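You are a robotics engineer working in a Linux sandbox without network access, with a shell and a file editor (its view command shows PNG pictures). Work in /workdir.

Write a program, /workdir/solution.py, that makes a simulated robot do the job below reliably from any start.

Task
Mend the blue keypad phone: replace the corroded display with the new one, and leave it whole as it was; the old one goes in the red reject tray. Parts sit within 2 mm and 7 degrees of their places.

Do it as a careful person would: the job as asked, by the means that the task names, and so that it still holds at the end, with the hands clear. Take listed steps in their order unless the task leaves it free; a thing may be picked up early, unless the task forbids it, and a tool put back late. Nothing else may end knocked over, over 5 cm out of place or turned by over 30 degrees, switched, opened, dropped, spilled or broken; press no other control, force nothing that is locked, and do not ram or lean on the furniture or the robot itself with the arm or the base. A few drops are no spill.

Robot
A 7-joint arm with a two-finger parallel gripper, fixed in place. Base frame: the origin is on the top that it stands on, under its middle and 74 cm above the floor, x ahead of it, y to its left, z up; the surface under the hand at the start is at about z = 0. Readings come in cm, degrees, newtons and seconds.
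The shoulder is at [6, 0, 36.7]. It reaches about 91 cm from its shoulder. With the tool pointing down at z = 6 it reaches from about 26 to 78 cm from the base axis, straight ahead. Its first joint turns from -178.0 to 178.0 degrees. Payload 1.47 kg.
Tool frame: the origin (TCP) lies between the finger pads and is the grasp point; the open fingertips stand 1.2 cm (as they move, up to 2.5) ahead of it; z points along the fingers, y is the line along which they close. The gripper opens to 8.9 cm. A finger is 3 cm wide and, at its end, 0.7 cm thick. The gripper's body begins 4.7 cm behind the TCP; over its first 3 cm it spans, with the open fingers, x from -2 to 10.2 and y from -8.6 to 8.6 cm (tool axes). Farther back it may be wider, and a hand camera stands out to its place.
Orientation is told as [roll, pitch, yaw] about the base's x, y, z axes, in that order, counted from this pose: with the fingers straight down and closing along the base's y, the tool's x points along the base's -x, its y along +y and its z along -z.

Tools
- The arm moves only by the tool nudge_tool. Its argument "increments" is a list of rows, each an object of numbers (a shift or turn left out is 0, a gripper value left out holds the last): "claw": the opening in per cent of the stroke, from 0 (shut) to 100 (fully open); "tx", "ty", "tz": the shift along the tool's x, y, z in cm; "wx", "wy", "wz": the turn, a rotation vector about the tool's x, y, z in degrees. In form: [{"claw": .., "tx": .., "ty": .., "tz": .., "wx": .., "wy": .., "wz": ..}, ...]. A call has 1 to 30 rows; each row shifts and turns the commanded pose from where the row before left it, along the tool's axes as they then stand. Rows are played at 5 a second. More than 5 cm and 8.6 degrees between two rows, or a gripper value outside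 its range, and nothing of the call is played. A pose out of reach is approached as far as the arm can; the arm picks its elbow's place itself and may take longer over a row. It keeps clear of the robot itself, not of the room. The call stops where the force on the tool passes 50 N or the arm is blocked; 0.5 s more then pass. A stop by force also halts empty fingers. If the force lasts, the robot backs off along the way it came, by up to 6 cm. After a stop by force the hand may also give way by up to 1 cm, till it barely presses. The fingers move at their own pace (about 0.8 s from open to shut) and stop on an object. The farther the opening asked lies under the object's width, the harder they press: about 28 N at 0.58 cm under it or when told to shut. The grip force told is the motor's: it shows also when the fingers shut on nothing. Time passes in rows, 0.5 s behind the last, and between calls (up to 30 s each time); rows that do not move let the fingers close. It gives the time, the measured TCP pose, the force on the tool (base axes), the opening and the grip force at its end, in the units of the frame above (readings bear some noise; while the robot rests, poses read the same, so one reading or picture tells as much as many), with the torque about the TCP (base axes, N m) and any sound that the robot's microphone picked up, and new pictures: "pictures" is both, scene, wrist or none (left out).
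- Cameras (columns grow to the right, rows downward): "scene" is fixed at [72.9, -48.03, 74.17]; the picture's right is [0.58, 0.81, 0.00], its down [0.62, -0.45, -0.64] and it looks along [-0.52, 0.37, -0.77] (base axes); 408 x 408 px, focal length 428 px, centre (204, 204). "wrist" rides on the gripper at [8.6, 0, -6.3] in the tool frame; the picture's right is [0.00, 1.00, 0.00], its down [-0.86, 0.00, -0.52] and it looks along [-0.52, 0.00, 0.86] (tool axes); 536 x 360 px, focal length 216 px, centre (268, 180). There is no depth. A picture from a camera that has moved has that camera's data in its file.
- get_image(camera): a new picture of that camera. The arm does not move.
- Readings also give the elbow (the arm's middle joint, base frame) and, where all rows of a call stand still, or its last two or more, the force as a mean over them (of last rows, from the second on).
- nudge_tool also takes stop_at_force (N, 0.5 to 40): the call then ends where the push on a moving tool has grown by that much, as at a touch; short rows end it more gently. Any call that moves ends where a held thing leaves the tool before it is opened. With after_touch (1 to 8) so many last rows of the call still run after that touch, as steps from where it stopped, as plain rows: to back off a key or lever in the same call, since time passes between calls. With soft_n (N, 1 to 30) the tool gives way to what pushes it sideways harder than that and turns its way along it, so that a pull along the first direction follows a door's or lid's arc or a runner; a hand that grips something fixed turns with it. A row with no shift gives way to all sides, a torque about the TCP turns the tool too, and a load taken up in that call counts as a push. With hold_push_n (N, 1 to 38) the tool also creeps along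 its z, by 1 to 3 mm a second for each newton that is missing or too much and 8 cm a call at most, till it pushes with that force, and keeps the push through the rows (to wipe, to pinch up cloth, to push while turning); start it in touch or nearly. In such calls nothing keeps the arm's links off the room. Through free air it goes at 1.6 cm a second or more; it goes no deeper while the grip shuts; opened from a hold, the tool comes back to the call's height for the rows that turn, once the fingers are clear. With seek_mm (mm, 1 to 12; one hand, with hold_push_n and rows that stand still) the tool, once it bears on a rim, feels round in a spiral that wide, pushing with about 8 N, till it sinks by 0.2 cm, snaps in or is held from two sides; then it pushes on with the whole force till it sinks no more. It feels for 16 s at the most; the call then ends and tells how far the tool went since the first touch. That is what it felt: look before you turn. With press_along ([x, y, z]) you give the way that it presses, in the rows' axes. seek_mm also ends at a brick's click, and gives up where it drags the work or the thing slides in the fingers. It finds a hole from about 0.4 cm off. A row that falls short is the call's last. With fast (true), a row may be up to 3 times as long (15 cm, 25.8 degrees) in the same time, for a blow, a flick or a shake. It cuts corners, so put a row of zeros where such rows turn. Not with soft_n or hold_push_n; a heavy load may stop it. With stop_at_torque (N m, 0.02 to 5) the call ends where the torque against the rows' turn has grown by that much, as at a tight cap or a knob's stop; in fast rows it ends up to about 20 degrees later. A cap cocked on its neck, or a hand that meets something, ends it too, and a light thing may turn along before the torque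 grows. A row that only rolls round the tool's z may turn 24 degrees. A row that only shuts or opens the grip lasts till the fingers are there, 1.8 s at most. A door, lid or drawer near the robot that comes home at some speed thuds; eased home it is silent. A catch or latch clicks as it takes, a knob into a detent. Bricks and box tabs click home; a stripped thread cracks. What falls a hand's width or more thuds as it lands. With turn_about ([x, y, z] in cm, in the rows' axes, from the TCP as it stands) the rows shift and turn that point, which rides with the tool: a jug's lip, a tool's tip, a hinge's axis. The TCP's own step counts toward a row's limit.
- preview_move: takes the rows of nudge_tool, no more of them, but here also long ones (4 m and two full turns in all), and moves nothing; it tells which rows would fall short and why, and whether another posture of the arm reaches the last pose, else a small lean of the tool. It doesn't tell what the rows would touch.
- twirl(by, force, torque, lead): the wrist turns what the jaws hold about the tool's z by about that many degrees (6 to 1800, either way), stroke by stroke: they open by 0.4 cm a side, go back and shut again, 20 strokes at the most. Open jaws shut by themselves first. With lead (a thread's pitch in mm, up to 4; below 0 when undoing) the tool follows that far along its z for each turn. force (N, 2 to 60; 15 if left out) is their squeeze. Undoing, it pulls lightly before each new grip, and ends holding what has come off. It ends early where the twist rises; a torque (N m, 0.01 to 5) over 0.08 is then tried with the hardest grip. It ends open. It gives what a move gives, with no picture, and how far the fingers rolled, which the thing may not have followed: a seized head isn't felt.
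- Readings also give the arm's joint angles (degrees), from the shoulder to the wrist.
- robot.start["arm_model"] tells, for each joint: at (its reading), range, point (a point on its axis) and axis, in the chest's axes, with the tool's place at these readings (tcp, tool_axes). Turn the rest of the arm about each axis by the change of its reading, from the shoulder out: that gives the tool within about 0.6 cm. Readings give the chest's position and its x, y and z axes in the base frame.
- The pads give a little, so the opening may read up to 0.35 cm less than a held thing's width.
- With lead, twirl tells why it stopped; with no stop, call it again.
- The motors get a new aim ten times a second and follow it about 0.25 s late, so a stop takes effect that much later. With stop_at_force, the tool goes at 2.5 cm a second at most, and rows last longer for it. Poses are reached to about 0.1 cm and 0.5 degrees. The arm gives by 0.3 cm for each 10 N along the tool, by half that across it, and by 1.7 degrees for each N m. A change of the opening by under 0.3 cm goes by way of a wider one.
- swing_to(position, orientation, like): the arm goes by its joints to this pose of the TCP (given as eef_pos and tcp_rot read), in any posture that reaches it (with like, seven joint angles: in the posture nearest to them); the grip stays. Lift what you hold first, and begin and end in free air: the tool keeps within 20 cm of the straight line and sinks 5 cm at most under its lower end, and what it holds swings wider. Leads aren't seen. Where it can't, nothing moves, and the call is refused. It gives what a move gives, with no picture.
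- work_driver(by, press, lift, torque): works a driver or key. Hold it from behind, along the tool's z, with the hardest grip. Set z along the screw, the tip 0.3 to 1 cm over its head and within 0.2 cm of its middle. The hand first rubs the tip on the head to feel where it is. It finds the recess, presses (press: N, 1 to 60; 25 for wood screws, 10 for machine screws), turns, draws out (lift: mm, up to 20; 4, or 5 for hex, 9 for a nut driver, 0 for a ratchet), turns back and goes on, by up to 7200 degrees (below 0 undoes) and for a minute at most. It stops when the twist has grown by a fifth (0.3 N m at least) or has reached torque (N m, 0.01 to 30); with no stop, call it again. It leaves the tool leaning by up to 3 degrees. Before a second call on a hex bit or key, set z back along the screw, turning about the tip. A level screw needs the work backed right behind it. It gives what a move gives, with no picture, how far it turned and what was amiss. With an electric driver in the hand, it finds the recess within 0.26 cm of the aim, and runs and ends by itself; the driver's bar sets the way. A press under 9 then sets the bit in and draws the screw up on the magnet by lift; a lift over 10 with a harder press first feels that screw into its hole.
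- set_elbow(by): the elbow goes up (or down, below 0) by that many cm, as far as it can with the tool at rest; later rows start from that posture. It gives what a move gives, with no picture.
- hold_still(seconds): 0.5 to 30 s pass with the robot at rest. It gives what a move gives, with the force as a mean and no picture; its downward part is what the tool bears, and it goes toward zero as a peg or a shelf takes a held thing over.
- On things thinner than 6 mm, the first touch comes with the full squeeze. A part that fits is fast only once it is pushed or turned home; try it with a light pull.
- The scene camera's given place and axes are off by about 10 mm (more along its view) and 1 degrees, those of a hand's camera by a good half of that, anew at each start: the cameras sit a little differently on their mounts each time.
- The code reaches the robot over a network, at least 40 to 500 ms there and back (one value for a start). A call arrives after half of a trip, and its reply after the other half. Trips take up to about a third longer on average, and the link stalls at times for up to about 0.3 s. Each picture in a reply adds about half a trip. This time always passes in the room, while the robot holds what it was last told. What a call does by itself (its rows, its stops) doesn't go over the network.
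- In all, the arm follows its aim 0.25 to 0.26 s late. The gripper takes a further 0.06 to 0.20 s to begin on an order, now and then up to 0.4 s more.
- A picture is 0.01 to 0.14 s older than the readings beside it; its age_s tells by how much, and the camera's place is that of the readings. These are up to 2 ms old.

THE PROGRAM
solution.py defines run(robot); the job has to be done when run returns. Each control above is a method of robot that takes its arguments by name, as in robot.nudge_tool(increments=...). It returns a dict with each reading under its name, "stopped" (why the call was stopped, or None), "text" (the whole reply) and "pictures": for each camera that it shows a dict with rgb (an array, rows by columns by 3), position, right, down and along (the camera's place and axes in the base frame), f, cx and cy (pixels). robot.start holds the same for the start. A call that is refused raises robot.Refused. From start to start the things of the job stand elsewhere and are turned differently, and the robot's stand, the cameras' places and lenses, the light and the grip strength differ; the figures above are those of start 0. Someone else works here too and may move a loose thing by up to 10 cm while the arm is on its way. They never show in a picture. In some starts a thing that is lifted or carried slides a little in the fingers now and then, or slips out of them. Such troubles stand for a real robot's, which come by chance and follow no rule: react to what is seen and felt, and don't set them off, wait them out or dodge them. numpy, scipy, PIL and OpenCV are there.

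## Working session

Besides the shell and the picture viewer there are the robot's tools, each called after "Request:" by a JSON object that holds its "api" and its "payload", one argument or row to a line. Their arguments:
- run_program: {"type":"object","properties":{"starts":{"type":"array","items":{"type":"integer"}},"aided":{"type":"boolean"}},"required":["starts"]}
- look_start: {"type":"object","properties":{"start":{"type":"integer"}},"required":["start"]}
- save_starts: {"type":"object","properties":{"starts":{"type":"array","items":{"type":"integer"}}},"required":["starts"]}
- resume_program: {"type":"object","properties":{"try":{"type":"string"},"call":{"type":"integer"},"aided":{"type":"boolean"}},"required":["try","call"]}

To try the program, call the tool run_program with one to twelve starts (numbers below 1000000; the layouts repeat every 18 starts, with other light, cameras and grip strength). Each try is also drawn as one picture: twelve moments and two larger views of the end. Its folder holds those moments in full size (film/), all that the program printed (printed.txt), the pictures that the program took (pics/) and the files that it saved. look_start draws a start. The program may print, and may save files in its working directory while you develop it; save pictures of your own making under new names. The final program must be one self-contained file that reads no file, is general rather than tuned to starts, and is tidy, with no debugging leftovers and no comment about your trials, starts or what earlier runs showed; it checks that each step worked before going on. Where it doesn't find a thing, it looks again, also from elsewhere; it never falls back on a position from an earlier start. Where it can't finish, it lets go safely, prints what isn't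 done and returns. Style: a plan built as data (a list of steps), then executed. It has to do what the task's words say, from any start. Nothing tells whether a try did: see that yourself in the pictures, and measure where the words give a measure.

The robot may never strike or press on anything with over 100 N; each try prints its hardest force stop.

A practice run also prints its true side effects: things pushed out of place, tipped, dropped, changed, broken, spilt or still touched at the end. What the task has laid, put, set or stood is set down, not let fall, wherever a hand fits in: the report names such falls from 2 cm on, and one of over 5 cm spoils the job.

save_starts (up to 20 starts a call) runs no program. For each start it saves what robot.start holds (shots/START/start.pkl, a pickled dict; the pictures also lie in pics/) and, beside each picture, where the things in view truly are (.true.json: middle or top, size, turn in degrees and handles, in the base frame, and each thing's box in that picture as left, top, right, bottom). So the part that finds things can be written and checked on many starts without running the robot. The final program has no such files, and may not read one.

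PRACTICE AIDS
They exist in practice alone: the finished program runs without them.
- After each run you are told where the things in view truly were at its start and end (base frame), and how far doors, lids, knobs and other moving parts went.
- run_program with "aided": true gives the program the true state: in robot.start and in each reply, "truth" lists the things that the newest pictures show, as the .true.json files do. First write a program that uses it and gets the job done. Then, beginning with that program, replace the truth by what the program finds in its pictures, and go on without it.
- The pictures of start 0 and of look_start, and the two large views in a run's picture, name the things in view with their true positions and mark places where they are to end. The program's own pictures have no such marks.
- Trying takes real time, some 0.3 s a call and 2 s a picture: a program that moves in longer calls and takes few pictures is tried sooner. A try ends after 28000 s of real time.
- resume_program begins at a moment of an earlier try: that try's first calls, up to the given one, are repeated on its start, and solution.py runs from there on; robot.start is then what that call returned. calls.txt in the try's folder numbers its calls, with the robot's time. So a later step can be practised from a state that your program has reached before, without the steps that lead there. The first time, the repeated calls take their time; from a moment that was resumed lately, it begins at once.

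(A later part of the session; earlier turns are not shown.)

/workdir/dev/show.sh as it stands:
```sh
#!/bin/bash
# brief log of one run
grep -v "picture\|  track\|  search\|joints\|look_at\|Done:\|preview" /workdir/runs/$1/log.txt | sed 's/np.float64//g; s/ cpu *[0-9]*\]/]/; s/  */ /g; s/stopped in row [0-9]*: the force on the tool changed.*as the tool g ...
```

Request:
{"api": "run_program", "payload": {
  "starts": [143,148,149,150,151,152,153,154,155,156,157,158],
  "aided": true
}}

```text
start 143: the program ran to its end; ended at 436 s after 295 calls; force stops 0; side effects: none; picture: runs/056_start143/film.png
truly, at the start (base frame, cm): new display middle [16.7, -5.6, 1.6], turned -141.0 degrees; grey inner housing middle [30.0, -5.0, 2.7], turned 180.0 degrees; blue battery cover middle [30.0, -5.0, 3.7], turned 180.0 degrees; tray top [52.8, 1.4, 0.4], turned -145.0 degrees; red reject tray middle [52.8, 1.4, 1.0], turned -145.0 degrees; leaflet middle [29.9, -27.0, 13.3], turned 179.0 degrees; small parts board middle [16.6, -5.6, 0.7], turned -141.0 degrees
truly, at the end (base frame, cm): grey inner housing middle [30.0, -5.0, 2.7], turned -180.0 degrees; blue battery cover middle [30.0, -5.0, 3.7], turned 180.0 degrees; corroded display middle [52.7, 1.3, 0.7], turned -174.0 degrees; tray top [52.8, 1.4, 0.4], turned -145.0 degrees; leaflet middle [29.9, -27.0, 13.3], turned 179.0 degrees; small parts board middle [16.6, -5.6, 0.7], turned -141.0 degrees; red reject tray middle [52.8, 1.4, 1.0], turned -145.0 degrees
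Done: find the phone.
Done: measure the phone and the room around it.
Done: find the new display.
Done: find the reject tray.
Done: take off the battery cover.
Done: take out the inner housing with the battery.
Done: lift out the circuit board.
Done: put the corroded display in the reject tray.
Done: seat the new display.
Done: put the circuit board back on its pins.
Done: snap the inner housing back.
Done: snap the battery cover back.
Done: move the hand clear.

start 148: the program ran to its end; ended at 457 s after 331 calls; force stops 0; side effects: none; picture: runs/056_start148/film.png
truly, at the start (base frame, cm): new display middle [7.0, -16.1, 1.6], turned 178.0 degrees; grey inner housing middle [25.0, -10.0, 2.7], turned 180.0 degrees; blue battery cover middle [25.0, -10.0, 3.7], turned 180.0 degrees; tray top [49.4, -13.5, 0.4], turned 162.0 degrees; red reject tray middle [49.4, -13.5, 1.0], turned 162.0 degrees; leaflet middle [25.7, -32.0, 13.3], turned 178.0 degrees
truly, at the end (base frame, cm): phone fascia middle [25.0, -10.0, 2.2], turned 180.0 degrees; grey inner housing middle [25.0, -10.0, 2.7], turned 180.0 degrees; blue battery cover middle [25.0, -10.0, 3.7], turned 180.0 degrees; corroded display middle [49.4, -13.5, 0.7], turned -167.0 degrees; tray top [49.4, -13.5, 0.4], turned 162.0 degrees; leaflet middle [25.7, -32.0, 13.3], turned 178.0 degrees; red reject tray middle [49.4, -13.5, 1.0], turned 162.0 degrees; small parts board middle [7.0, -16.1, 0.7], turned 178.0 degrees
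Done: find the phone.
Done: measure the phone and the room around it.
Done: find the new display.
Done: find the reject tray.
Done: take off the battery cover.
Done: take out the inner housing with the battery.
Done: lift out the circuit board.
Done: put the corroded display in the reject tray.
Done: seat the new display.
Done: put the circuit board back on its pins.
Done: snap the inner housing back.
Done: snap the battery cover back.
Done: move the hand clear.

start 149: the program ran to its end; ended at 358 s after 271 calls; force stops 0; side effects: none; picture: runs/056_start149/film.png
truly, at the start (base frame, cm): new display middle [-5.2, -16.7, 1.6], turned 108.0 degrees; grey inner housing middle [10.6, -24.7, 2.7], turned 135.0 degrees; blue battery cover middle [10.6, -24.7, 3.7], turned 135.0 degrees; tray top [26.2, -40.6, 0.4], turned 173.0 degrees; red reject tray middle [26.2, -40.6, 1.0], turned 173.0 degrees; leaflet middle [-3.4, -41.3, 13.3], turned 136.0 degrees
truly, at the end (base frame, cm): phone fascia middle [10.6, -24.7, 2.2], turned 135.0 degrees; grey inner housing middle [10.6, -24.7, 2.7], turned 135.0 degrees; blue battery cover middle [10.6, -24.7, 3.7], turned 135.0 degrees; corroded display middle [26.2, -40.6, 0.7], turned 143.0 degrees; tray top [26.2, -40.6, 0.4], turned 173.0 degrees; leaflet middle [-3.4, -41.3, 13.3], turned 136.0 degrees; small parts board middle [-5.2, -16.7, 0.7], turned 108.0 degrees; red reject tray middle [26.2, -40.6, 1.0], turned 173.0 degrees
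Done: find the phone.
Done: measure the phone and the room around it.
Done: find the new display.
Done: find the reject tray.
Done: take off the battery cover.
Done: take out the inner housing with the battery.
Done: lift out the circuit board.
Done: put the corroded display in the reject tray.
Done: seat the new display.
Done: put the circuit board back on its pins.
Done: snap the inner housing back.
Done: snap the battery cover back.
Done: move the hand clear.

start 150: the program ran to its end; ended at 769 s after 453 calls; force stops 0; side effects: none; picture: runs/056_start150/film.png
truly, at the start (base frame, cm): new display middle [20.7, -2.5, 1.6], turned -123.0 degrees; grey inner housing middle [24.7, 10.6, 2.7], turned -135.0 degrees; blue battery cover middle [24.7, 10.6, 3.7], turned -135.0 degrees; tray top [37.9, 19.9, 0.4], turned -143.0 degrees; red reject tray middle [37.9, 19.9, 1.0], turned -143.0 degrees; leaflet middle [40.6, -5.2, 13.3], turned -135.0 degrees
truly, at the end (base frame, cm): keypad middle [22.9, 8.8, 2.2], turned -135.0 degrees; new display middle [26.9, 12.7, 2.2], turned -135.0 degrees; red circuit board middle [15.1, 11.2, 0.6], turned -135.0 degrees; round speaker middle [17.9, 13.9, 0.8], turned -136.0 degrees; purple keypad-phone battery middle [18.1, 20.9, 1.7], turned -136.0 degrees; phone fascia middle [24.7, 10.6, 2.2], turned -135.0 degrees; grey inner housing middle [19.4, 22.2, 0.9], turned -136.0 degrees; blue battery cover middle [33.1, 31.7, 0.4], turned -135.0 degrees; corroded display middle [37.9, 20.1, 0.7], turned -143.0 degrees; tray top [38.0, 19.9, 0.4], turned -143.0 degrees; red reject tray middle [38.0, 19.9, 1.0], turned -143.0 degrees; leaflet middle [40.6, -5.2, 13.3], turned -135.0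 degrees; small parts board middle [20.7, -2.5, 0.7], turned -123.0 degrees
Done: find the phone.
Done: measure the phone and the room around it.
Done: find the new display.
Done: find the reject tray.
Done: take off the battery cover.
Done: take out the inner housing with the battery.
Done: lift out the circuit board.
Done: put the corroded display in the reject tray.
Done: seat the new display.
Trying again: the part slipped out of the fingers.
Trying again: there is no way to take hold of the circuit board.
Trying again: there is no way to take hold of the circuit board.
Trying again: there is no way to take hold of the circuit board.
Trying again: there is no way to take hold of the circuit board.
Trying again: there is no way to take hold of the circuit board.
Trying again: there is no way to take hold of the circuit board.
Trying again: there is no way to take hold of the circuit board.
Trying again: there is no way to take hold of the circuit board.
Trying again: there is no way to take hold of the circuit board.
Trying again: there is no way to take hold of the circuit board.
Stopped: there is no way to take hold of the circuit board.
Not done: put the circuit board back on its pins; snap the inner housing back; snap the battery cover back; move the hand clear.

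start 151: the program ran to its end; ended at 549 s after 551 calls; force stops 0; side effects: none; picture: runs/056_start151/film.png
truly, at the start (base frame, cm): grey inner housing middle [10.6, -24.7, 2.7], turned 135.0 degrees; blue battery cover middle [10.6, -24.7, 3.7], turned 135.0 degrees; tray top [27.5, -44.9, 0.4], turned 123.0 degrees; red reject tray middle [27.5, -44.9, 1.0], turned 123.0 degrees
truly, at the end (base frame, cm): phone fascia middle [10.6, -24.7, 2.2], turned 135.0 degrees; grey inner housing middle [10.6, -24.7, 2.7], turned 135.0 degrees; blue battery cover middle [10.6, -24.7, 3.7], turned 135.0 degrees; corroded display middle [27.6, -45.0, 0.7], turned 122.0 degrees; tray top [27.5, -44.9, 0.4], turned 123.0 degrees; leaflet middle [0.2, -44.7, 13.3], turned 135.0 degrees; small parts board middle [-2.7, -19.6, 0.7], turned 163.0 degrees; red reject tray middle [27.5, -44.9, 1.0], turned 123.0 degrees
Done: find the phone.
Done: measure the phone and the room around it.
Done: find the new display.
Done: find the reject tray.
Done: take off the battery cover.
Done: take out the inner housing with the battery.
Done: lift out the circuit board.
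Done: put the corroded display in the reject tray.
Trying again: the fingers did not get down beside the new display.
Trying again: the fingers did not get down beside the new display.
Done: seat the new display.
Done: put the circuit board back on its pins.
Done: snap the inner housing back.
Done: snap the battery cover back.
Done: move the hand clear.

start 152: the program ran to its end; ended at 443 s after 257 calls; force stops 0; side effects: none; picture: runs/056_start152/film.png
truly, at the start (base frame, cm): new display middle [6.2, -16.9, 1.6], turned 99.0 degrees; grey inner housing middle [17.7, -24.7, 2.7], turned 135.0 degrees; blue battery cover middle [17.7, -24.7, 3.7], turned 135.0 degrees; tray top [28.2, -39.6, 0.4], turned 120.0 degrees; red reject tray middle [28.2, -39.6, 1.0], turned 120.0 degrees; leaflet middle [3.2, -41.7, 13.3], turned 134.0 degrees
truly, at the end (base frame, cm): grey inner housing middle [17.7, -24.7, 2.7], turned 135.0 degrees; blue battery cover middle [17.7, -24.7, 3.7], turned 135.0 degrees; corroded display middle [28.2, -39.4, 0.7], turned 120.0 degrees; tray top [28.2, -39.6, 0.4], turned 120.0 degrees; small parts board middle [6.2, -17.0, 0.7], turned 99.0 degrees; leaflet middle [3.2, -41.7, 13.3], turned 134.0 degrees; red reject tray middle [28.2, -39.6, 1.0], turned 120.0 degrees
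Done: find the phone.
Done: measure the phone and the room around it.
Done: find the new display.
Done: find the reject tray.
Done: take off the battery cover.
Done: take out the inner housing with the battery.
Done: lift out the circuit board.
Done: put the corroded display in the reject tray.
Done: seat the new display.
Done: put the circuit board back on its pins.
Done: snap the inner housing back.
Done: snap the battery cover back.
Done: move the hand clear.

start 153: the program ran to its end; ended at 499 s after 373 calls; force stops 0; side effects: none; picture: runs/056_start153/film.png
truly, at the start (base frame, cm): new display middle [24.3, -4.7, 1.6], turned -125.0 degrees; phone fascia middle [24.7, 17.7, 2.2], turned -135.0 degrees; grey inner housing middle [24.7, 17.7, 2.7], turned -135.0 degrees; blue battery cover middle [24.7, 17.7, 3.7], turned -135.0 degrees; tray top [34.0, 34.5, 0.4], turned -135.0 degrees; red reject tray middle [34.0, 34.5, 1.0], turned -135.0 degrees; leaflet middle [48.8, 11.6, 13.3], turned -134.0 degrees
truly, at the end (base frame, cm): grey inner housing middle [24.7, 17.7, 2.7], turned -135.0 degrees; blue battery cover middle [24.7, 17.7, 3.7], turned -135.0 degrees; corroded display middle [34.2, 34.6, 0.7], turned -135.0 degrees; tray top [34.0, 34.5, 0.4], turned -135.0 degrees; red reject tray middle [34.0, 34.5, 1.0], turned -135.0 degrees; leaflet middle [48.8, 11.6, 13.3], turned -134.0 degrees; small parts board middle [24.3, -4.7, 0.7], turned -125.0 degrees
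Done: find the phone.
Done: measure the phone and the room around it.
Done: find the new display.
Done: find the reject tray.
Done: take off the battery cover.
Done: take out the inner housing with the battery.
Done: lift out the circuit board.
Trying again: the fingers did not close on the corroded display.
Done: put the corroded display in the reject tray.
Trying again: the hand did not get where it was sent.
Trying again: the hand did not get where it was sent.
Done: seat the new display.
Done: put the circuit board back on its pins.
Done: snap the inner housing back.
Done: snap the battery cover back.
Done: move the hand clear.

start 154: the program ran to its end; ended at 374 s after 278 calls; force stops 0; side effects: none; picture: runs/056_start154/film.png
truly, at the start (base frame, cm): new display middle [18.1, 2.0, 1.6], turned -104.0 degrees; phone fascia middle [24.7, 17.7, 2.2], turned -135.0 degrees; grey inner housing middle [24.7, 17.7, 2.7], turned -135.0 degrees; blue battery cover middle [24.7, 17.7, 3.7], turned -135.0 degrees; tray top [37.7, 37.7, 0.4], turned -112.0 degrees; red reject tray middle [37.7, 37.7, 1.0], turned -112.0 degrees; leaflet middle [40.6, 1.9, 13.3], turned -135.0 degrees; small parts board middle [18.1, 2.0, 0.7], turned -104.0 degrees
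truly, at the end (base frame, cm): phone fascia middle [24.7, 17.7, 2.2], turned -135.0 degrees; grey inner housing middle [24.7, 17.7, 2.7], turned -135.0 degrees; blue battery cover middle [24.7, 17.7, 3.7], turned -135.0 degrees; corroded display middle [37.8, 37.7, 0.7], turned -142.0 degrees; tray top [37.7, 37.7, 0.4], turned -112.0 degrees; leaflet middle [40.6, 1.9, 13.3], turned -135.0 degrees; small parts board middle [18.1, 2.0, 0.7], turned -104.0 degrees; red reject tray middle [37.7, 37.7, 1.0], turned -112.0 degrees
Done: find the phone.
Done: measure the phone and the room around it.
Done: find the new display.
Done: find the reject tray.
Done: take off the battery cover.
Done: take out the inner housing with the battery.
Done: lift out the circuit board.
Done: put the corroded display in the reject tray.
Done: seat the new display.
Done: put the circuit board back on its pins.
Done: snap the inner housing back.
Done: snap the battery cover back.
Done: move the hand clear.

start 155: the program ran to its end; ended at 354 s after 262 calls; force stops 0; side effects: none; picture: runs/056_start155/film.png
truly, at the start (base frame, cm): new display middle [12.7, -55.8, 1.6], turned -54.0 degrees; phone fascia middle [10.0, -35.0, 2.2], turned -90.0 degrees; grey inner housing middle [10.0, -35.0, 2.7], turned -90.0 degrees; blue battery cover middle [10.0, -35.0, 3.7], turned -90.0 degrees; tray top [12.3, -18.6, 0.4], turned -115.0 degrees; leaflet middle [32.2, -36.1, 13.3], turned -90.0 degrees; small parts board middle [12.7, -55.8, 0.7], turned -54.0 degrees; red reject tray middle [12.3, -18.6, 1.0], turned -115.0 degrees
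truly, at the end (base frame, cm): phone fascia middle [10.0, -35.0, 2.2], turned -90.0 degrees; grey inner housing middle [10.0, -35.0, 2.7], turned -90.0 degrees; blue battery cover middle [10.0, -35.0, 3.7], turned -90.0 degrees; corroded display middle [12.4, -18.8, 0.7], turned -85.0 degrees; tray top [12.3, -18.7, 0.4], turned -115.0 degrees; leaflet middle [32.2, -36.1, 13.3], turned -90.0 degrees; red reject tray middle [12.3, -18.7, 1.0], turned -115.0 degrees; small parts board middle [12.7, -55.8, 0.7], turned -54.0 degrees
Done: find the phone.
Done: measure the phone and the room around it.
Done: find the new display.
Done: find the reject tray.
Done: take off the battery cover.
Done: take out the inner housing with the battery.
Done: lift out the circuit board.
Done: put the corroded display in the reject tray.
Done: seat the new display.
Done: put the circuit board back on its pins.
Done: snap the inner housing back.
Done: snap the battery cover back.
Done: move the hand clear.

start 156: the program ran to its end; ended at 376 s after 259 calls; force stops 0; side effects: none; picture: runs/056_start156/film.png
truly, at the start (base frame, cm): new display middle [1.6, -18.1, 1.6], turned 111.0 degrees; phone fascia middle [17.7, -24.7, 2.2], turned 135.0 degrees; grey inner housing middle [17.7, -24.7, 2.7], turned 135.0 degrees; blue battery cover middle [17.7, -24.7, 3.7], turned 135.0 degrees; tray top [34.8, -41.6, 0.4], turned 99.0 degrees; leaflet middle [1.0, -39.5, 13.3], turned 135.0 degrees; small parts board middle [1.6, -18.1, 0.7], turned 111.0 degrees
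truly, at the end (base frame, cm): phone fascia middle [17.7, -24.7, 2.2], turned 135.0 degrees; grey inner housing middle [17.7, -24.7, 2.7], turned 135.0 degrees; blue battery cover middle [17.7, -24.7, 3.7], turned 135.0 degrees; corroded display middle [34.8, -41.6, 0.7], turned 129.0 degrees; tray top [34.8, -41.7, 0.4], turned 99.0 degrees; leaflet middle [1.0, -39.5, 13.3], turned 135.0 degrees; small parts board middle [1.6, -18.1, 0.7], turned 111.0 degrees; red reject tray middle [34.8, -41.7, 1.0], turned 99.0 degrees
Done: find the phone.
Done: measure the phone and the room around it.
Done: find the new display.
Done: find the reject tray.
Done: take off the battery cover.
Done: take out the inner housing with the battery.
Done: lift out the circuit board.
Done: put the corroded display in the reject tray.
Done: seat the new display.
Done: put the circuit board back on its pins.
Done: snap the inner housing back.
Done: snap the battery cover back.
Done: move the hand clear.

start 157: the program ran to its end; ended at 387 s after 254 calls; force stops 0; side effects: none; picture: runs/056_start157/film.png
truly, at the start (base frame, cm): new display middle [4.8, -19.1, 1.6], turned 122.0 degrees; phone fascia middle [17.7, -24.7, 2.2], turned 135.0 degrees; grey inner housing middle [17.7, -24.7, 2.7], turned 135.0 degrees; blue battery cover middle [17.7, -24.7, 3.7], turned 135.0 degrees; tray top [32.3, -38.6, 0.4], turned 135.0 degrees; leaflet middle [5.8, -43.7, 13.3], turned 134.0 degrees; red reject tray middle [32.3, -38.6, 1.0], turned 135.0 degrees; small parts board middle [4.8, -19.1, 0.7], turned 122.0 degrees
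truly, at the end (base frame, cm): phone fascia middle [17.7, -24.7, 2.2], turned 135.0 degrees; grey inner housing middle [17.7, -24.7, 2.7], turned 135.0 degrees; blue battery cover middle [17.7, -24.7, 3.7], turned 135.0 degrees; corroded display middle [32.3, -38.8, 0.7], turned 136.0 degrees; tray top [32.3, -38.7, 0.4], turned 135.0 degrees; small parts board middle [4.8, -19.1, 0.7], turned 122.0 degrees; leaflet middle [5.8, -43.7, 13.3], turned 134.0 degrees; red reject tray middle [32.3, -38.7, 1.0], turned 135.0 degrees
Done: find the phone.
Done: measure the phone and the room around it.
Done: find the new display.
Done: find the reject tray.
Done: take off the battery cover.
Done: take out the inner housing with the battery.
Done: lift out the circuit board.
Done: put the corroded display in the reject tray.
Done: seat the new display.
Done: put the circuit board back on its pins.
Done: snap the inner housing back.
Done: snap the battery cover back.
Done: move the hand clear.

start 158: the program ran to its end; ended at 480 s after 311 calls; force stops 0; side effects: none; picture: runs/056_start158/film.png
truly, at the start (base frame, cm): new display middle [3.0, -18.1, 1.6], turned 104.0 degrees; blue battery cover middle [14.1, -28.3, 3.7], turned 135.0 degrees; tray top [35.2, -40.3, 0.4], turned 144.0 degrees; red reject tray middle [35.2, -40.3, 1.0], turned 144.0 degrees; small parts board middle [3.0, -18.1, 0.7], turned 104.0 degrees; leaflet middle [-4.0, -41.7, 13.3], turned 136.0 degrees
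truly, at the end (base frame, cm): grey inner housing middle [14.1, -28.3, 2.7], turned 135.0 degrees; blue battery cover middle [14.1, -28.3, 3.7], turned 135.0 degrees; corroded display middle [35.2, -40.4, 0.7], turned 144.0 degrees; tray top [35.3, -40.4, 0.4], turned 144.0 degrees; small parts board middle [3.0, -18.1, 0.7], turned 104.0 degrees; leaflet middle [-4.0, -41.7, 13.3], turned 136.0 degrees; red reject tray middle [35.3, -40.4, 1.0], turned 144.0 degrees
Done: find the phone.
Done: measure the phone and the room around it.
Done: find the new display.
Done: find the reject tray.
Done: take off the battery cover.
Done: take out the inner housing with the battery.
Done: lift out the circuit board.
Done: put the corroded display in the reject tray.
Done: seat the new display.
Done: put the circuit board back on its pins.
Done: snap the inner housing back.
Trying again: the battery cover is not where it was.
Done: snap the battery cover back.
Done: move the hand clear.
```

```bash
cd /workdir; ls; ls dev | head -80; dev/show.sh 056_start150 200 | head -150
```

```text
a.png
b.png
dev
final.py
m_2.png
m_scene.png
m_wrist.png
pics
runs
shots
solution.py
src
start0
build.sh
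calib0.py
col.py
col2.py
drag.py
drop.py
e0.npy
e1.py
e10.py
e11.py
e12.py
e13.py
e14.py
e15.py
e16.npy
e16.py
e17.py
e18.py
e19.py
e2.py
e20.py
e21.py
e22.py
e3.py
e4.py
e5.py
e6.py
e7.py
e8.py
e9.py
ed.py
geo.py
geofit.py
kin.py
lay.py
lib.py
lib2.py
lint.py
mont.py
orth.py
seat.sh
short.py
show.sh
src_v1
src_v2
src_v3
src_v4
src_v5
src_v6
src_v7
t1.py
t10.py
t11.py
t12.py
t13.py
t14.py
t15.py
t16.py
t17.py
t18.py
t19.py
t2.py
t20.py
t21.py
t22.py
t23.py
t24.py
t25.py
t26.py
t27.py
t28.py
t29.pkl
t29.py
t3.py
t30.py
t31.py
t32.py
t33.py
t4.py
t40.py
[ 38 c 19] calibrate 5 [ 0.43 -0.04 0.03 -0.16 0.44 0.38] phone [24.71 10.63 0. ] 45.01420678032788 q [(0.98), (0.91), (0.85), (0.85), (0.85)] dir [(0.858), (0.997)] [ 0.07 -0.18 4.75]
[ 46 c 21] ELBOW [ 3. -13. 44. 174. 30. 18. 71.] 66.41 -> [ 3. -13. 44. 174. 30. 18. 70.] [2.6, 3.51, 66.41] [ 0.01 -0.06 -0.04]
[ 52 c 25] swing [ 37. 0. 0. 160. 0. 20. 0.] [ 38. -32. -0. 147. 0. 65. 1.] 
[ 74 c 38] noted new display (12.21 6.38 1.27 yaw 12.4 tilt 0.0) TRUE (12.12 6.45 1.30 yaw 12.0 tilt 0)
[ 91 c 46] noted reject tray (-15.84 2.74 0.00 yaw 172.1 tilt 0.0) TRUE (-15.89 2.78 0.00 yaw -8.0 tilt 0)
[ 98 c 47] choose battery cover OnTable ((5.6, 0.1, 0, 0.0, False, 0, 0, False, 0.0), 6.6, 'psi 15', 'OnTable')
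[ 104 c 51] noted battery cover (0.02 -0.00 3.30 yaw 0.1 tilt 0.0) TRUE (0.02 0.02 3.30 yaw -0.0 tilt 0)
[ 108 c 53] feel False F 2.5 miss [ 0.04 -0.07 0.13] None
[ 110 c 54] reach_in False [-0.05 -0.07 -0.02 -0.3 -0.3 -0.22]
[ 110 c 55] close_up [-0.03 -0. 0. -0. 0.03 -0.09] vs seen False in tool [ 0.09 -0.05 -2.31 -0.51 -0.47 179.69] w 6.62
[ 112 c 56] EVENT None ['heard: pop']
[ 112 c 56] opening 5.0 5.56
[ 122 c 60] carried to (-21.00 -9.00 0.00 yaw 0.0 tilt 0.0) at (-21.09 -8.95 3.00 yaw -0.2 tilt 0.5)
[ 125 c 61] feel True F 2.5 miss [0.17 0.01 0.06] (-20.83 -8.99 0.06 yaw 0.2 tilt 0.1)
[ 128 c 64] noted battery cover (-20.82 -8.97 0.00 yaw 0.1 tilt 0.0) TRUE (-20.84 -8.96 0.00 yaw -0.0 tilt 0)
[ 128 c 64] choose inner housing OnTable ((5.4, 0.4, 0, 0.0, False, 0, 0, False, 0.0), 6.4, 'psi 15', 'OnTable')
[ 132 c 65] opening 6.4 7.8
[ 134 c 67] noted inner housing (0.02 -0.03 1.90 yaw -0.1 tilt 0.0) TRUE (0.02 0.02 1.90 yaw -0.0 tilt 0)
[ 139 c 69] feel False F 2.5 miss [-0.03 0.1 0. ] None
[ 139 c 69] reach_in False [ 0.03 0.1 -0. 0. -0.1 0.25]
[ 139 c 70] close_up [-0.01 0.02 0. 0. 0.02 0.05] vs seen False in tool [ -0.01 0.09 -2.63 0.18 -0.01 -179.7 ] w 6.37
[ 142 c 71] opening 4.800000000000001 5.39
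[ 145 c 72] EVENT None ['heard: pop']
[ 150 c 75] carried to (-4.50 -12.00 0.00 yaw 0.0 tilt 0.0) at (-4.53 -11.96 3.20 yaw -0.2 tilt 0.0)
[ 152 c 76] feel True F 2.5 miss [0. 0.06 0.58] (-4.49 -11.94 0.58 yaw -0.2 tilt 0.1)
[ 156 c 79] noted inner housing (-4.41 -11.86 0.00 yaw 0.2 tilt 0.0) TRUE (-4.43 -11.79 0.00 yaw -0.0 tilt 0)
[ 159 c 80] choose circuit board OnBattery ((4.5, -0.35, 0, 0.0, False, 0, 0, False, 0.0), 5.5, 'psi 15', 'OnBattery')
[ 162 c 83] noted circuit board (-0.04 -0.01 2.50 yaw 0.2 tilt 0.0) TRUE (0.09 0.09 2.50 yaw -0.0 tilt 0)
[ 167 c 85] feel False F 2.5 miss [ 0.07 -0.03 -0.06] None
[ 172 c 89] reach_in False [-0.08 -0.05 0.05 -0.2 -0.3 -0.03]
[ 172 c 90] close_up [ 0.01 -0. 0. -0. 0.01 -0.21] vs seen False in tool [ 0.08 -0.04 -1.97 -0.49 -0.32 179.76] w 5.52
[ 175 c 91] opening 3.9 4.48
[ 180 c 94] carried to (-2.61 -11.86 2.00 yaw 0.2 tilt 0.0) at (-2.55 -11.88 3.44 yaw -0.0 tilt 0.1)
[ 183 c 95] feel True F 2.5 miss [-0.07 -0.02 0.03] (-2.68 -11.88 2.03 yaw 0.1 tilt 0.0)
[ 187 c 98] noted circuit board (-2.61 -11.89 2.00 yaw -0.2 tilt 0.0) TRUE (-2.52 -11.86 2.00 yaw -0.0 tilt 0)
[ 192 c 99] choose corroded display InTray ((3.8, 0.15, 0, 0, False, 0, 0, False, 0.0), 4.8, 'psi 14', 'InTray')
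[ 195 c102] noted corroded display (-2.98 -0.02 2.00 yaw -0.2 tilt 0.0) TRUE (-3.02 0.09 2.00 yaw -0.0 tilt 0)
[ 200 c104] feel False F 2.5 miss [-0.07 0.08 -0.09] None
[ 201 c105] reach_in False [ 0. 0.01 -0.03 0. -0. 0.3 ]
[ 201 c106] close_up [-0.04 -0. -0. 0. -0.01 0.18] vs seen False in tool [ 0.04 0.01 -2.61 -0.01 -0. -179.52] w 4.85
[ 204 c107] opening 3.1999999999999997 3.8
[ 210 c110] carried to (-15.84 2.74 0.40 yaw -7.9 tilt 0.0) at (-15.83 2.76 2.93 yaw -7.6 tilt 0.2)
[ 210 c111] noted reject tray (-16.20 2.94 0.00 yaw 172.0 tilt 0.0) TRUE (-15.89 2.78 0.00 yaw -8.0 tilt 0)
[ 215 c112] feel True F 2.5 miss [-0.15 -0.1 0.04] (-15.99 2.65 0.44 yaw -8.1 tilt 0.1)
[ 218 c115] noted corroded display (-15.95 2.61 0.40 yaw -8.0 tilt 0.0) TRUE (-16.03 2.64 0.40 yaw -8.0 tilt 0)
[ 218 c115] choose new display InPhone ((3.8, -0.45, 0, 0, False, 20, 0, False, 2.333333333333333), 4.8, 'psi 68', 'OnTable')
[ 226 c118] noted new display (12.22 6.47 1.27 yaw 12.0 tilt 0.0) TRUE (12.12 6.45 1.30 yaw 12.0 tilt 0)
[ 231 c120] feel False F 2.5 miss [-0.09 -0.05 0.09] None
[ 232 c121] reach_in False [ 0.09 -0.04 -0.02 0.27 0.2 0.18]
[ 234 c122] opening 3.1999999999999997 3.78
[ 254 c131] carried to (-27.00 4.50 0.00 yaw 0.0 tilt 0.0) at (-26.93 4.46 3.53 yaw -0.0 tilt 0.2)
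[ 257 c132] feel True F 2.5 miss [-0.11 0.07 0.47] (-27.11 4.57 0.47 yaw -0.1 tilt 0.1)
[ 261 c135] noted new display (-27.12 4.51 0.00 yaw 0.4 tilt 0.0) TRUE (-27.27 4.55 0.00 yaw -0.0 tilt 0)
[ 261 c135] choose new display InPhone ((3.8, 0.15, 0, 0, False, 0, 0, False, 0.0), 4.8, 'psi 12', 'InPhone')
[ 267 c138] noted new display (-27.18 4.50 0.00 yaw 0.1 tilt 0.0) TRUE (-27.27 4.55 0.00 yaw -0.0 tilt 0)
[ 272 c140] feel False F 2.5 miss [-0.02 0.02 0.01] None
[ 272 c140] reach_in False [ 0.02 0.02 -0.01 0.2 -0. -0.24]
[ 274 c141] opening 3.1999999999999997 3.76
[ 282 c145] carried to (-3.00 0.00 2.00 yaw 0.0 tilt 0.0) at (-3.01 -0.07 3.19 yaw -0.1 tilt 0.4)
[ 282 c146] close_up [-0.08 -0.05 0. 0. -0.02 0.01] vs seen [-0.06 -0.09 1.19 -0.3 0.19 -0.07] in tool [ 0.06 0.05 -2.59 -0.03 -0. -179.99] w 3.76
[ 293 c153] lined [ 0.01 -0.01 0.05 0.1 -0.11 -0.07]
[ 295 c154] sink True F 2.5 z 4.58
[ 295 c154] miss [ 0.06 0. -0.01] [ 0. 0.05 -0.01 0.2 -0.12 -0.17]
[ 297 c156] close_up [-0.02 0.03 0. 0. -0.03 0.01] vs seen [-0.02 0.03 0. 0. -0.03 0.01] in tool [ 0.09 0.07 -2.57 0.1 0.31 -179.81] w 4.84
[ 297 c156] miss [0.04 0. 0. ] [-0.02 0.03 0. 0. -0.03 0.01]
[ 300 c158] noted new display (-3.01 0.03 2.00 yaw 0.1 tilt 0.0) TRUE (-3.02 0.09 2.00 yaw -0.0 tilt 0)
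[ 302 c159] ELBOW [ 91. 0. -59. 173. 2. 6. -15.] 66.02 -> [ 91. 0. -59. 173. 2. 6. -15.] [10.36, 3.27, 66.02] [-0.03 0. 0.01]
[ 307 c161] swing [ 31. 0. 0. 160. 0. 20. -0.] [ 32. -32. -1. 147. -0. 64. 0.] 
[ 308 c162] choose circuit board InPhone ((4.5, -0.35, -1.2, 0.0, False, 0, 0, False, 1.2), 5.5, 'psi -14', 'InPhone')
[ 313 c166] noted circuit board (-2.58 -11.86 2.00 yaw -0.2 tilt 0.0) TRUE (-2.52 -11.86 2.00 yaw -0.0 tilt 0)
[ 318 c168] feel False F 2.5 miss [0.08 0.05 0.07] None
[ 319 c169] reach_in False [-0.07 0.05 0.02 0.2 0.4 -0.02]
[ 320 c170] opening 3.9 4.45
[ 326 c173] EVENT stopped in row 6: the held thing left the tool []
[ 329 c175] PRINT Trying again: the part slipped out of the fingers.
[ 341 c182] ELBOW [ 15. -9. 43. 174. 26. 14. 2.] 66.24 -> [ 15. -9. 43. 174. 26. 14. 2.] [4.33, 3.4, 66.24] [-0. 0. 0.]
[ 345 c184] swing [ 49. 0. 0. 160. 0. 20. 0.] [ 48. -32. 1. 147. 0. 64. -0.] 
[ 348 c187] noted circuit board (-1.95 -5.79 0.58 yaw -0.3 tilt 15.4) TRUE (-1.89 -5.85 0.00 yaw -0.0 tilt 15)
[ 348 c187] choose circuit board InPhone None
[ 359 c190] swing [ 45. 0. 0. 160. 0. 20. -0.] [ 45. -31. 0. 146. 0. 65. -0.] 
[ 359 c190] choose circuit board InPhone None
[ 359 c190] shove (-1.95 -5.79 0.58 yaw -0.3 tilt 15.4) [('(-1.95 -5.79 0.58 yaw -0.3 tilt 15.4)', (5.999999999999999)), ('(-1.95 -5.79 0.58 yaw 179.7 tilt 15.4)', (5.999999999999999)), ('(-1.95 -5.79
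[ 368 c193] feel True F 2.5 miss [-0.06 -0.05 -0.13] None
[ 376 c196] shove ended at (-3.50 -5.77 7.60 yaw 179.7 tilt 0.1)
[ 377 c197] PRINT Trying again: there is no way to take hold of the circuit board.
[ 409 c214] noted circuit board (3.54 -7.01 0.39 yaw -0.5 tilt 10.9) TRUE (3.63 -6.99 0.00 yaw -0.0 tilt 11)
[ 409 c214] choose circuit board InPhone None
[ 423 c218] swing [ 49. 0. 0. 160. 0. 20. 0.] [ 47. -32. 2. 147. 1. 64. -1.] 
[ 423 c218] choose circuit board InPhone None
[ 423 c218] shove (3.54 -7.01 0.39 yaw -0.5 tilt 10.9) [('(3.54 -7.01 0.39 yaw -0.5 tilt 10.9)', (3.4999999999999996)), ('(3.54 -7.01 0.39 yaw 179.5 tilt 10.9)', (3.5000000000000004)), ('(3.54 -7.01 0
[ 434 c221] feel False F 2.5 miss [-0.07 0.09 0.02] None
[ 439 c223] shove ended at (-0.87 -6.94 7.56 yaw 179.6 tilt 0.1)
[ 440 c224] PRINT Trying again: there is no way to take hold of the circuit board.
[ 466 c238] noted circuit board (6.31 -7.17 0.42 yaw -0.6 tilt 10.7) TRUE (6.39 -7.20 0.00 yaw -0.0 tilt 11)
[ 466 c238] choose circuit board InPhone None
[ 479 c242] swing [ 51. 0. 0. 160. 0. 20. -0.] [ 48. -31. 2. 147. 1. 64. -1.] 
[ 479 c242] choose circuit board InPhone None
[ 479 c242] shove (6.31 -7.17 0.42 yaw -0.6 tilt 10.7) [('(6.31 -7.17 0.42 yaw 179.4 tilt 10.7)', (3.4999999999999996)), ('(6.31 -7.17 0.42 yaw 179.4 tilt 10.7)', (5.999999999999999))]
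[ 479 c242] shove ended at (-10.29 -8.80 31.99 yaw -174.0 tilt 0.2)
[ 480 c243] PRINT Trying again: there is no way to take hold of the circuit board.
[ 502 c255] noted circuit board (6.30 -7.15 0.38 yaw -0.4 tilt 10.7) TRUE (6.39 -7.20 0.00 yaw -0.0 tilt 11)
[ 502 c255] choose circuit board InPhone None
[ 515 c259] swing [ 51. 0. 0. 160. 0. 20. -0.] [ 50. -32. 1. 147. 1. 64. -1.] 
[ 515 c259] choose circuit board InPhone None
[ 515 c259] shove (6.30 -7.15 0.38 yaw -0.4 tilt 10.7) [('(6.30 -7.15 0.38 yaw 179.6 tilt 10.7)', (3.5000000000000004)), ('(6.30 -7.15 0.38 yaw 179.6 tilt 10.7)', (6.000000000000001))]
[ 515 c259] shove ended at (-10.04 -8.80 31.90 yaw -173.8 tilt 0.1)
[ 517 c260] PRINT Trying again: there is no way to take hold of the circuit board.
[ 538 c272] noted circuit board (6.31 -7.15 0.40 yaw -0.4 tilt 10.7) TRUE (6.39 -7.20 0.00 yaw -0.0 tilt 11)
[ 538 c272] choose circuit board InPhone None
[ 551 c276] swing [ 50. 0. 0. 160. 0. 20. -0.] [ 48. -31. 2. 147. 1. 65. -1.] 
[ 551 c276] choose circuit board InPhone None
[ 551 c276] shove (6.31 -7.15 0.40 yaw -0.4 tilt 10.7) [('(6.31 -7.15 0.40 yaw 179.6 tilt 10.7)', (3.5000000000000004)), ('(6.31 -7.15 0.40 yaw 179.6 tilt 10.7)', (6.000000000000001))]
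[ 551 c276] shove ended at (-10.15 -8.65 32.00 yaw -174.4 tilt 0.3)
[ 553 c277] PRINT Trying again: there is no way to take hold of the circuit board.
[ 575 c289] noted circuit board (6.31 -7.15 0.41 yaw -0.4 tilt 10.9) TRUE (6.39 -7.20 0.00 yaw -0.0 tilt 11)
[ 575 c289] choose circuit board InPhone None
[ 588 c293] swing [ 51. 0. 0. 160. 0. 20. 0.] [ 50. -32. 1. 147. 0. 65. -0.] 
[ 588 c293] choose circuit board InPhone None
[ 588 c293] shove (6.31 -7.15 0.41 yaw -0.4 tilt 10.9) [('(6.31 -7.15 0.41 yaw 179.6 tilt 10.9)', (3.4999999999999996)), ('(6.31 -7.15 0.41 yaw 179.6 tilt 10.9)', (6.0))]
[ 588 c293] shove ended at (-10.12 -8.85 32.06 yaw -174.3 tilt 0.0)
[ 589 c294] PRINT Trying again: there is no way to take hold of the circuit board.
[ 612 c306] noted circuit board (6.33 -7.15 0.39 yaw -0.4 tilt 10.6) TRUE (6.39 -7.20 0.00 yaw -0.0 tilt 11)
[ 612 c306] choose circuit board InPhone None
[ 624 c310] swing [ 51. 0. 0. 160. 0. 20. -0.] [ 49. -32. 1. 148. 1. 64. -1.] 
[ 624 c310] choose circuit board InPhone None
[ 624 c310] shove (6.33 -7.15 0.39 yaw -0.4 tilt 10.6) [('(6.33 -7.15 0.39 yaw 179.6 tilt 10.6)', (3.5)), ('(6.33 -7.15 0.39 yaw 179.6 tilt 10.6)', (6.0))]
[ 624 c310] shove ended at (-10.08 -8.78 31.89 yaw -174.0 tilt 0.4)
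[ 625 c311] PRINT Trying again: there is no way to take hold of the circuit board.
[ 647 c323] noted circuit board (6.31 -7.14 0.41 yaw -0.3 tilt 10.5) TRUE (6.39 -7.20 0.00 yaw -0.0 tilt 11)
[ 647 c323] choose circuit board InPhone None
[ 659 c327] swing [ 51. 0. 0. 160. 0. 20. 0.] [ 49. -32. 1. 147. 1. 64. -1.] 
[ 659 c327] choose circuit board InPhone None
[ 659 c327] shove (6.31 -7.14 0.41 yaw -0.3 tilt 10.5) [('(6.31 -7.14 0.41 yaw 179.7 tilt 10.5)', (3.5000000000000004)), ('(6.31 -7.14 0.41 yaw 179.7 tilt 10.5)', (6.000000000000001))]
[ 659 c327] shove ended at (-10.14 -8.77 31.95 yaw -174.5 tilt 0.2)
[ 660 c328] PRINT Trying again: there is no way to take hold of the circuit board.
[ 682 c340] noted circuit board (6.30 -7.16 0.45 yaw -0.4 tilt 10.7) TRUE (6.39 -7.20 0.00 yaw -0.0 tilt 11)
[ 682 c340] choose circuit board InPhone None
[ 695 c344] swing [ 51. 0. 0. 160. 0. 20. 0.] [ 49. -31. 2. 147. 1. 64. -1.] 
[ 695 c344] choose circuit board InPhone None
[ 695 c344] shove (6.30 -7.16 0.45 yaw -0.4 tilt 10.7) [('(6.30 -7.16 0.45 yaw 179.6 tilt 10.7)', (3.5000000000000004)), ('(6.30 -7.16 0.45 yaw 179.6 tilt 10.7)', (6.0))]
[ 695 c344] shove ended at (-10.30 -8.85 31.97 yaw -174.3 tilt 0.1)
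[ 696 c345] PRINT Trying again: there is no way to take hold of the circuit board.
[ 719 c357] noted circuit board (6.33 -7.14 0.42 yaw -0.3 tilt 10.8) TRUE (6.39 -7.20 0.00 yaw -0.0 tilt 11)
[ 719 c357] choose circuit board InPhone None
[ 731 c361] swing [ 51. 0. 0. 160. 0. 20. 0.] [ 49. -31. 1. 147. 1. 64. -1.] 
[ 731 c361] choose circuit board InPhone None
[ 731 c361] shove (6.33 -7.14 0.42 yaw -0.3 tilt 10.8) [('(6.33 -7.14 0.42 yaw 179.7 tilt 10.8)', (3.5000000000000004)), ('(6.33 -7.14 0.42 yaw 179.7 tilt 10.8)', (6.0))]
[ 731 c361] shove ended at (-10.15 -8.69 31.88 yaw -174.5 tilt 0.0)
[ 732 c362] PRINT Trying again: there is no way to take hold of the circuit board.
[ 755 c374] noted circuit board (6.31 -7.15 0.41 yaw -0.3 tilt 10.6) TRUE (6.39 -7.20 0.00 yaw -0.0 tilt 11)
```

```bash
cd /workdir; wc -l src/*; cat src/p1*
```

```text
  185 src/p1.py
  291 src/p2.py
  298 src/p3.py
  339 src/p4.py
  542 src/p5.py
 1655 total
"""Mend the blue keypad phone: swap its corroded display for the new one and close it again.

Lengths are in cm, angles in degrees and forces in newtons.  Poses are 4 x 4 matrices in the
robot's base frame.  The frame of a thing lies in the middle of its underside, with x along it.
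"""
import contextlib
import itertools
from collections import namedtuple

import cv2
import numpy as np
from scipy.optimize import least_squares
from scipy.spatial.transform import Rotation

RANDOM = np.random.default_rng(1)


class Trouble(Exception):
    """Something that keeps a step from being done."""


class Slip(Trouble):
    """The held part has left the fingers."""


class Lost(Trouble):
    """A thing was not found, wherever it was looked for."""


# ---------------------------------------------------------------- poses

def twist(vector):
    """Pose(s) from a shift and a rotation vector."""
    vector = np.asarray(vector, float)
    result = np.zeros(vector.shape[:-1] + (4, 4))
    result[..., :3, :3] = Rotation.from_rotvec(vector[..., 3:], degrees=True).as_matrix()
    result[..., :3, 3] = vector[..., :3]
    result[..., 3, 3] = 1
    return result


def pose(x=0.0, y=0.0, z=0.0, roll=0.0, pitch=0.0, yaw=0.0):
    return twist([x, y, z, roll, pitch, yaw])


def inverse(frame):
    return np.linalg.inv(frame)


def offset(origin, frame):
    """Shift and rotation vector that lead from origin to frame, in origin's axes."""
    step = inverse(origin) @ frame
    return np.r_[step[:3, 3], Rotation.from_matrix(step[:3, :3]).as_rotvec(degrees=True)]


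def place(frame, points):
    """Points given in a frame (or in many frames), seen from outside it."""
    return points @ np.swapaxes(frame[..., :3, :3], -1, -2) + frame[..., None, :3, 3]


def raised(frame, height):
    return pose(z=height) @ frame


def heading(frame):
    return np.degrees(np.arctan2(frame[1, 0], frame[0, 0]))


def tilt(frame):
    return np.degrees(np.arccos(min(1.0, abs(frame[2, 2]))))


def levelled(frame, height=0.0):
    return pose(frame[0, 3], frame[1, 3], height, yaw=heading(frame))


def distance(first, second):
    return np.linalg.norm(first[:3, 3] - second[:3, 3])


# ---------------------------------------------------------------- what the things look like

# A block's top shows its colour.  Its outline is "sharp" (good for measuring), "faint" or None.
Block = namedtuple("Block", "colour x y z outline corner", defaults=("sharp", 0.0))


def spaced(low, high, step):
    """Middles of equal cells, about one step long, between low and high."""
    count = max(1, int(round((high - low) / step)))
    return low + (np.arange(count) + 0.5) * (high - low) / count


def rim(block, step):
    """Points along the outline of a block, each with its outward direction."""
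    (x0, x1), (y0, y1), corner = block.x, block.y, block.corner
    if 2 * corner >= x1 - x0 - 1e-6:
        angles = np.radians(np.arange(0, 360, 45))
        return [((x0 + x1) / 2 + corner * c, (y0 + y1) / 2 + corner * s, c, s)
                for c, s in zip(np.cos(angles), np.sin(angles))]
    cut = max(corner, 0.15)
    along = spaced(x0 + cut, x1 - cut, step) if x1 - x0 > 2 * cut else []
    across = spaced(y0 + cut, y1 - cut, 0.7 * step) if y1 - y0 > 2 * cut else []
    return ([(x, y, 0, side) for x in along for y, side in ((y0, -1), (y1, 1))]
            + [(x, y, side, 0) for y in across for x, side in ((x0, -1), (x1, 1))])


class Shape:
    """A thing made of blocks: coloured spots and edges to see it by, and solids to keep clear of."""

    def __init__(self, blocks, clue, step, solids=None, frame=np.eye(4)):
        self.clue, self.frame = clue, frame
        self.solids = np.array([block[1:4] for block in solids or blocks if block.z[1] > block.z[0]])
        spots, colours, edges = [], [], []
        for index, block in enumerate(blocks):
            grain = step / 2 if block.colour == clue and np.ptp(block.x) < 2 * step else step
            for x, y in itertools.product(spaced(*block.x, grain), spaced(*block.y, grain)):
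                covered = any(b.x[0] - 0.1 < x < b.x[1] + 0.1 and b.y[0] - 0.1 < y < b.y[1] + 0.1
                              for b in blocks[index + 1:])
                if block.colour and not covered:
                    spots.append((x, y, block.z[1]))
                    colours.append(block.colour)
            for x, y, out_x, out_y in rim(block, 0.7 * step) if block.outline else []:
                wall, sharp = block.z[1] - block.z[0], block.outline == "sharp"
                edges.append((x, y, block.z[1], out_x, out_y, -wall, sharp, index))
                if wall:
                    edges.append((x, y, block.z[0], out_x, out_y, wall, sharp, index))
        edges = np.array(edges)
        self.spots, self.colours = place(frame, np.array(spots)), np.array(colours)
        self.edges = place(frame, edges[:, :3])
        self.outward = np.c_[edges[:, 3:5], np.zeros(len(edges))] @ frame[:3, :3].T
        self.along = np.cross(frame[:3, 2], self.outward)
        self.wall = edges[:, 5]
        self.sharp = edges[:, 6] > 0
        self.block = edges[:, 7]


def span(first, second):
    return min(first, second), max(first, second)


def slots(height):
    return [Block(None, (x - 0.07, x + 0.07), (-0.65, 0.65), (height, height), "faint")
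            for x in (-4.7, -4.3, -3.9, -3.5, -3.1)]


CORNERS = list(itertools.product((-1, 1), repeat=2))
PLATE = Block("dark", (-9, 9), (-5, 5), (0, 0.7), corner=0.6)
SCREWS = [Block(None, span(7.82 * a, 8.4 * a), span(3.82 * b, 4.4 * b), (0.83, 0.83), corner=0.29)
          for a, b in CORNERS]
GUIDES = [Block("amber", span(x0 * a, x1 * a), span(y0 * b, y1 * b), (1.76, 1.76))
          for x0, x1, y0, y1 in ((6.21, 6.66, 1.12, 2.75), (4.53, 6.16, 2.78, 3.25)) for a, b in CORNERS]
FASCIA = Block(None, (-6.1, 6.1), (-2.7, 2.7), (0.8, 2.0), None)
KEYPAD = Block(None, (0.3, 4.9), (-2.1, 2.1), (2.0, 2.5), None)
PINS = [Block(None, (x - 0.15, x + 0.15), (y - 0.15, y + 0.15), (2.0, 2.8), None)
        for x, y in ((-0.3, 1.7), (5.3, -1.3))]
LID = Block("blue", (-6.1, 6.1), (-2.7, 2.7), (0.07, 0.7), corner=0.8)
TAB = Block("orange", (1.39, 2.14), (-1.03, 1.03), (0.47, 0.47))

PHONE = Shape([PLATE] + SCREWS + [LID._replace(z=(3.37, 4.0))], "blue", 1.0,
              [PLATE, FASCIA, KEYPAD] + PINS + [guide._replace(z=(0.8, 1.8)) for guide in GUIDES])
COVER = Shape([LID, Block("light", (0.7, 3.2), (-0.15, 0.15), (0.8, 0.8), "faint")] + slots(0.8), "blue", 0.8)
HOUSING = Shape([Block("grey", (-6.1, 6.1), (-2.7, 2.7), (-0.1, 1.34), corner=0.8),
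                 Block(None, (-0.9, -0.06), (-1.9, 1.9), (1.4, 1.9), None),
                 Block("purple", (-0.06, 4.5), (-1.9, 1.9), (1.4, 1.87))] + slots(1.4), "purple", 0.8)
BOARD = Shape([Block("red", (-5.5, 5.7), (-2.25, 2.25), (0, 0.04)),
               Block("light", (-2.2, 0.2), (-1.9, 0.7), (0.32, 0.32)),
               Block("light", (1.1, 3.7), (0.06, 1.75), (0.26, 0.26)),
               Block(None, (-4.7, -2.9), (-0.9, 0.9), (0.1, 0.6), None),
               Block("dark", (-4.2, -3.4), (-0.4, 0.4), (0.6, 0.6), None)], "red", 0.7)
OLD_DISPLAY = Shape([Block("stained", (-2.2, 2.2), (-1.9, 1.9), (-0.03, 0.41)), TAB], "orange", 0.5)
NEW_DISPLAY = Shape([Block("light", (-2.2, 2.2), (-1.9, 1.9), (-0.03, 0.41)), TAB], "orange", 0.5)
LOOK_ALIKE = {OLD_DISPLAY: NEW_DISPLAY, NEW_DISPLAY: OLD_DISPLAY}
STAND = Shape([Block("light", (-3.5, 3.5), (-3.0, 3.0), (0, 0.5)),
               Block("light", (-1.6, 1.6), (-1.2, 1.2), (0.5, 1.1))], "light", 1.0)
TRAY = Shape([Block("red", (-6, 6), (-4.5, 4.5), (0, 2.0), corner=1.0)], "red", 1.0,
             [Block(None, (-6, 6), (-4.5, 4.5), (0, 0.4))]
             + [Block(None, span(5.6 * a, 6 * a), (-4.5, 4.5), (0, 2.0)) for a in (-1, 1)]
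             + [Block(None, (-6, 6), span(4.1 * a, 4.5 * a), (0, 2.0)) for a in (-1, 1)])
LEAFLET = Shape([Block("table", (-21, 21), (-3, 0), (0, 0), None),
                 Block("paper", (-21, 21), (0.1, 9.7), (0, 0), "faint"),
                 Block("dark", (-14.5, -5.3), (3.3, 6.7), (0, 0), None),
                 Block("blue", (-13.5, -6.7), (5.5, 7.7), (0, 0), None),
                 Block("dark", (4.0, 16.3), (1.4, 8.2), (0, 0)),
                 Block("blue", (5.9, 14.3), (2.9, 6.7), (0, 0))], "blue", 1.2,
                [Block(None, (-21, 21), (0, 30.5), (-8, 0))], pose(roll=61))
```

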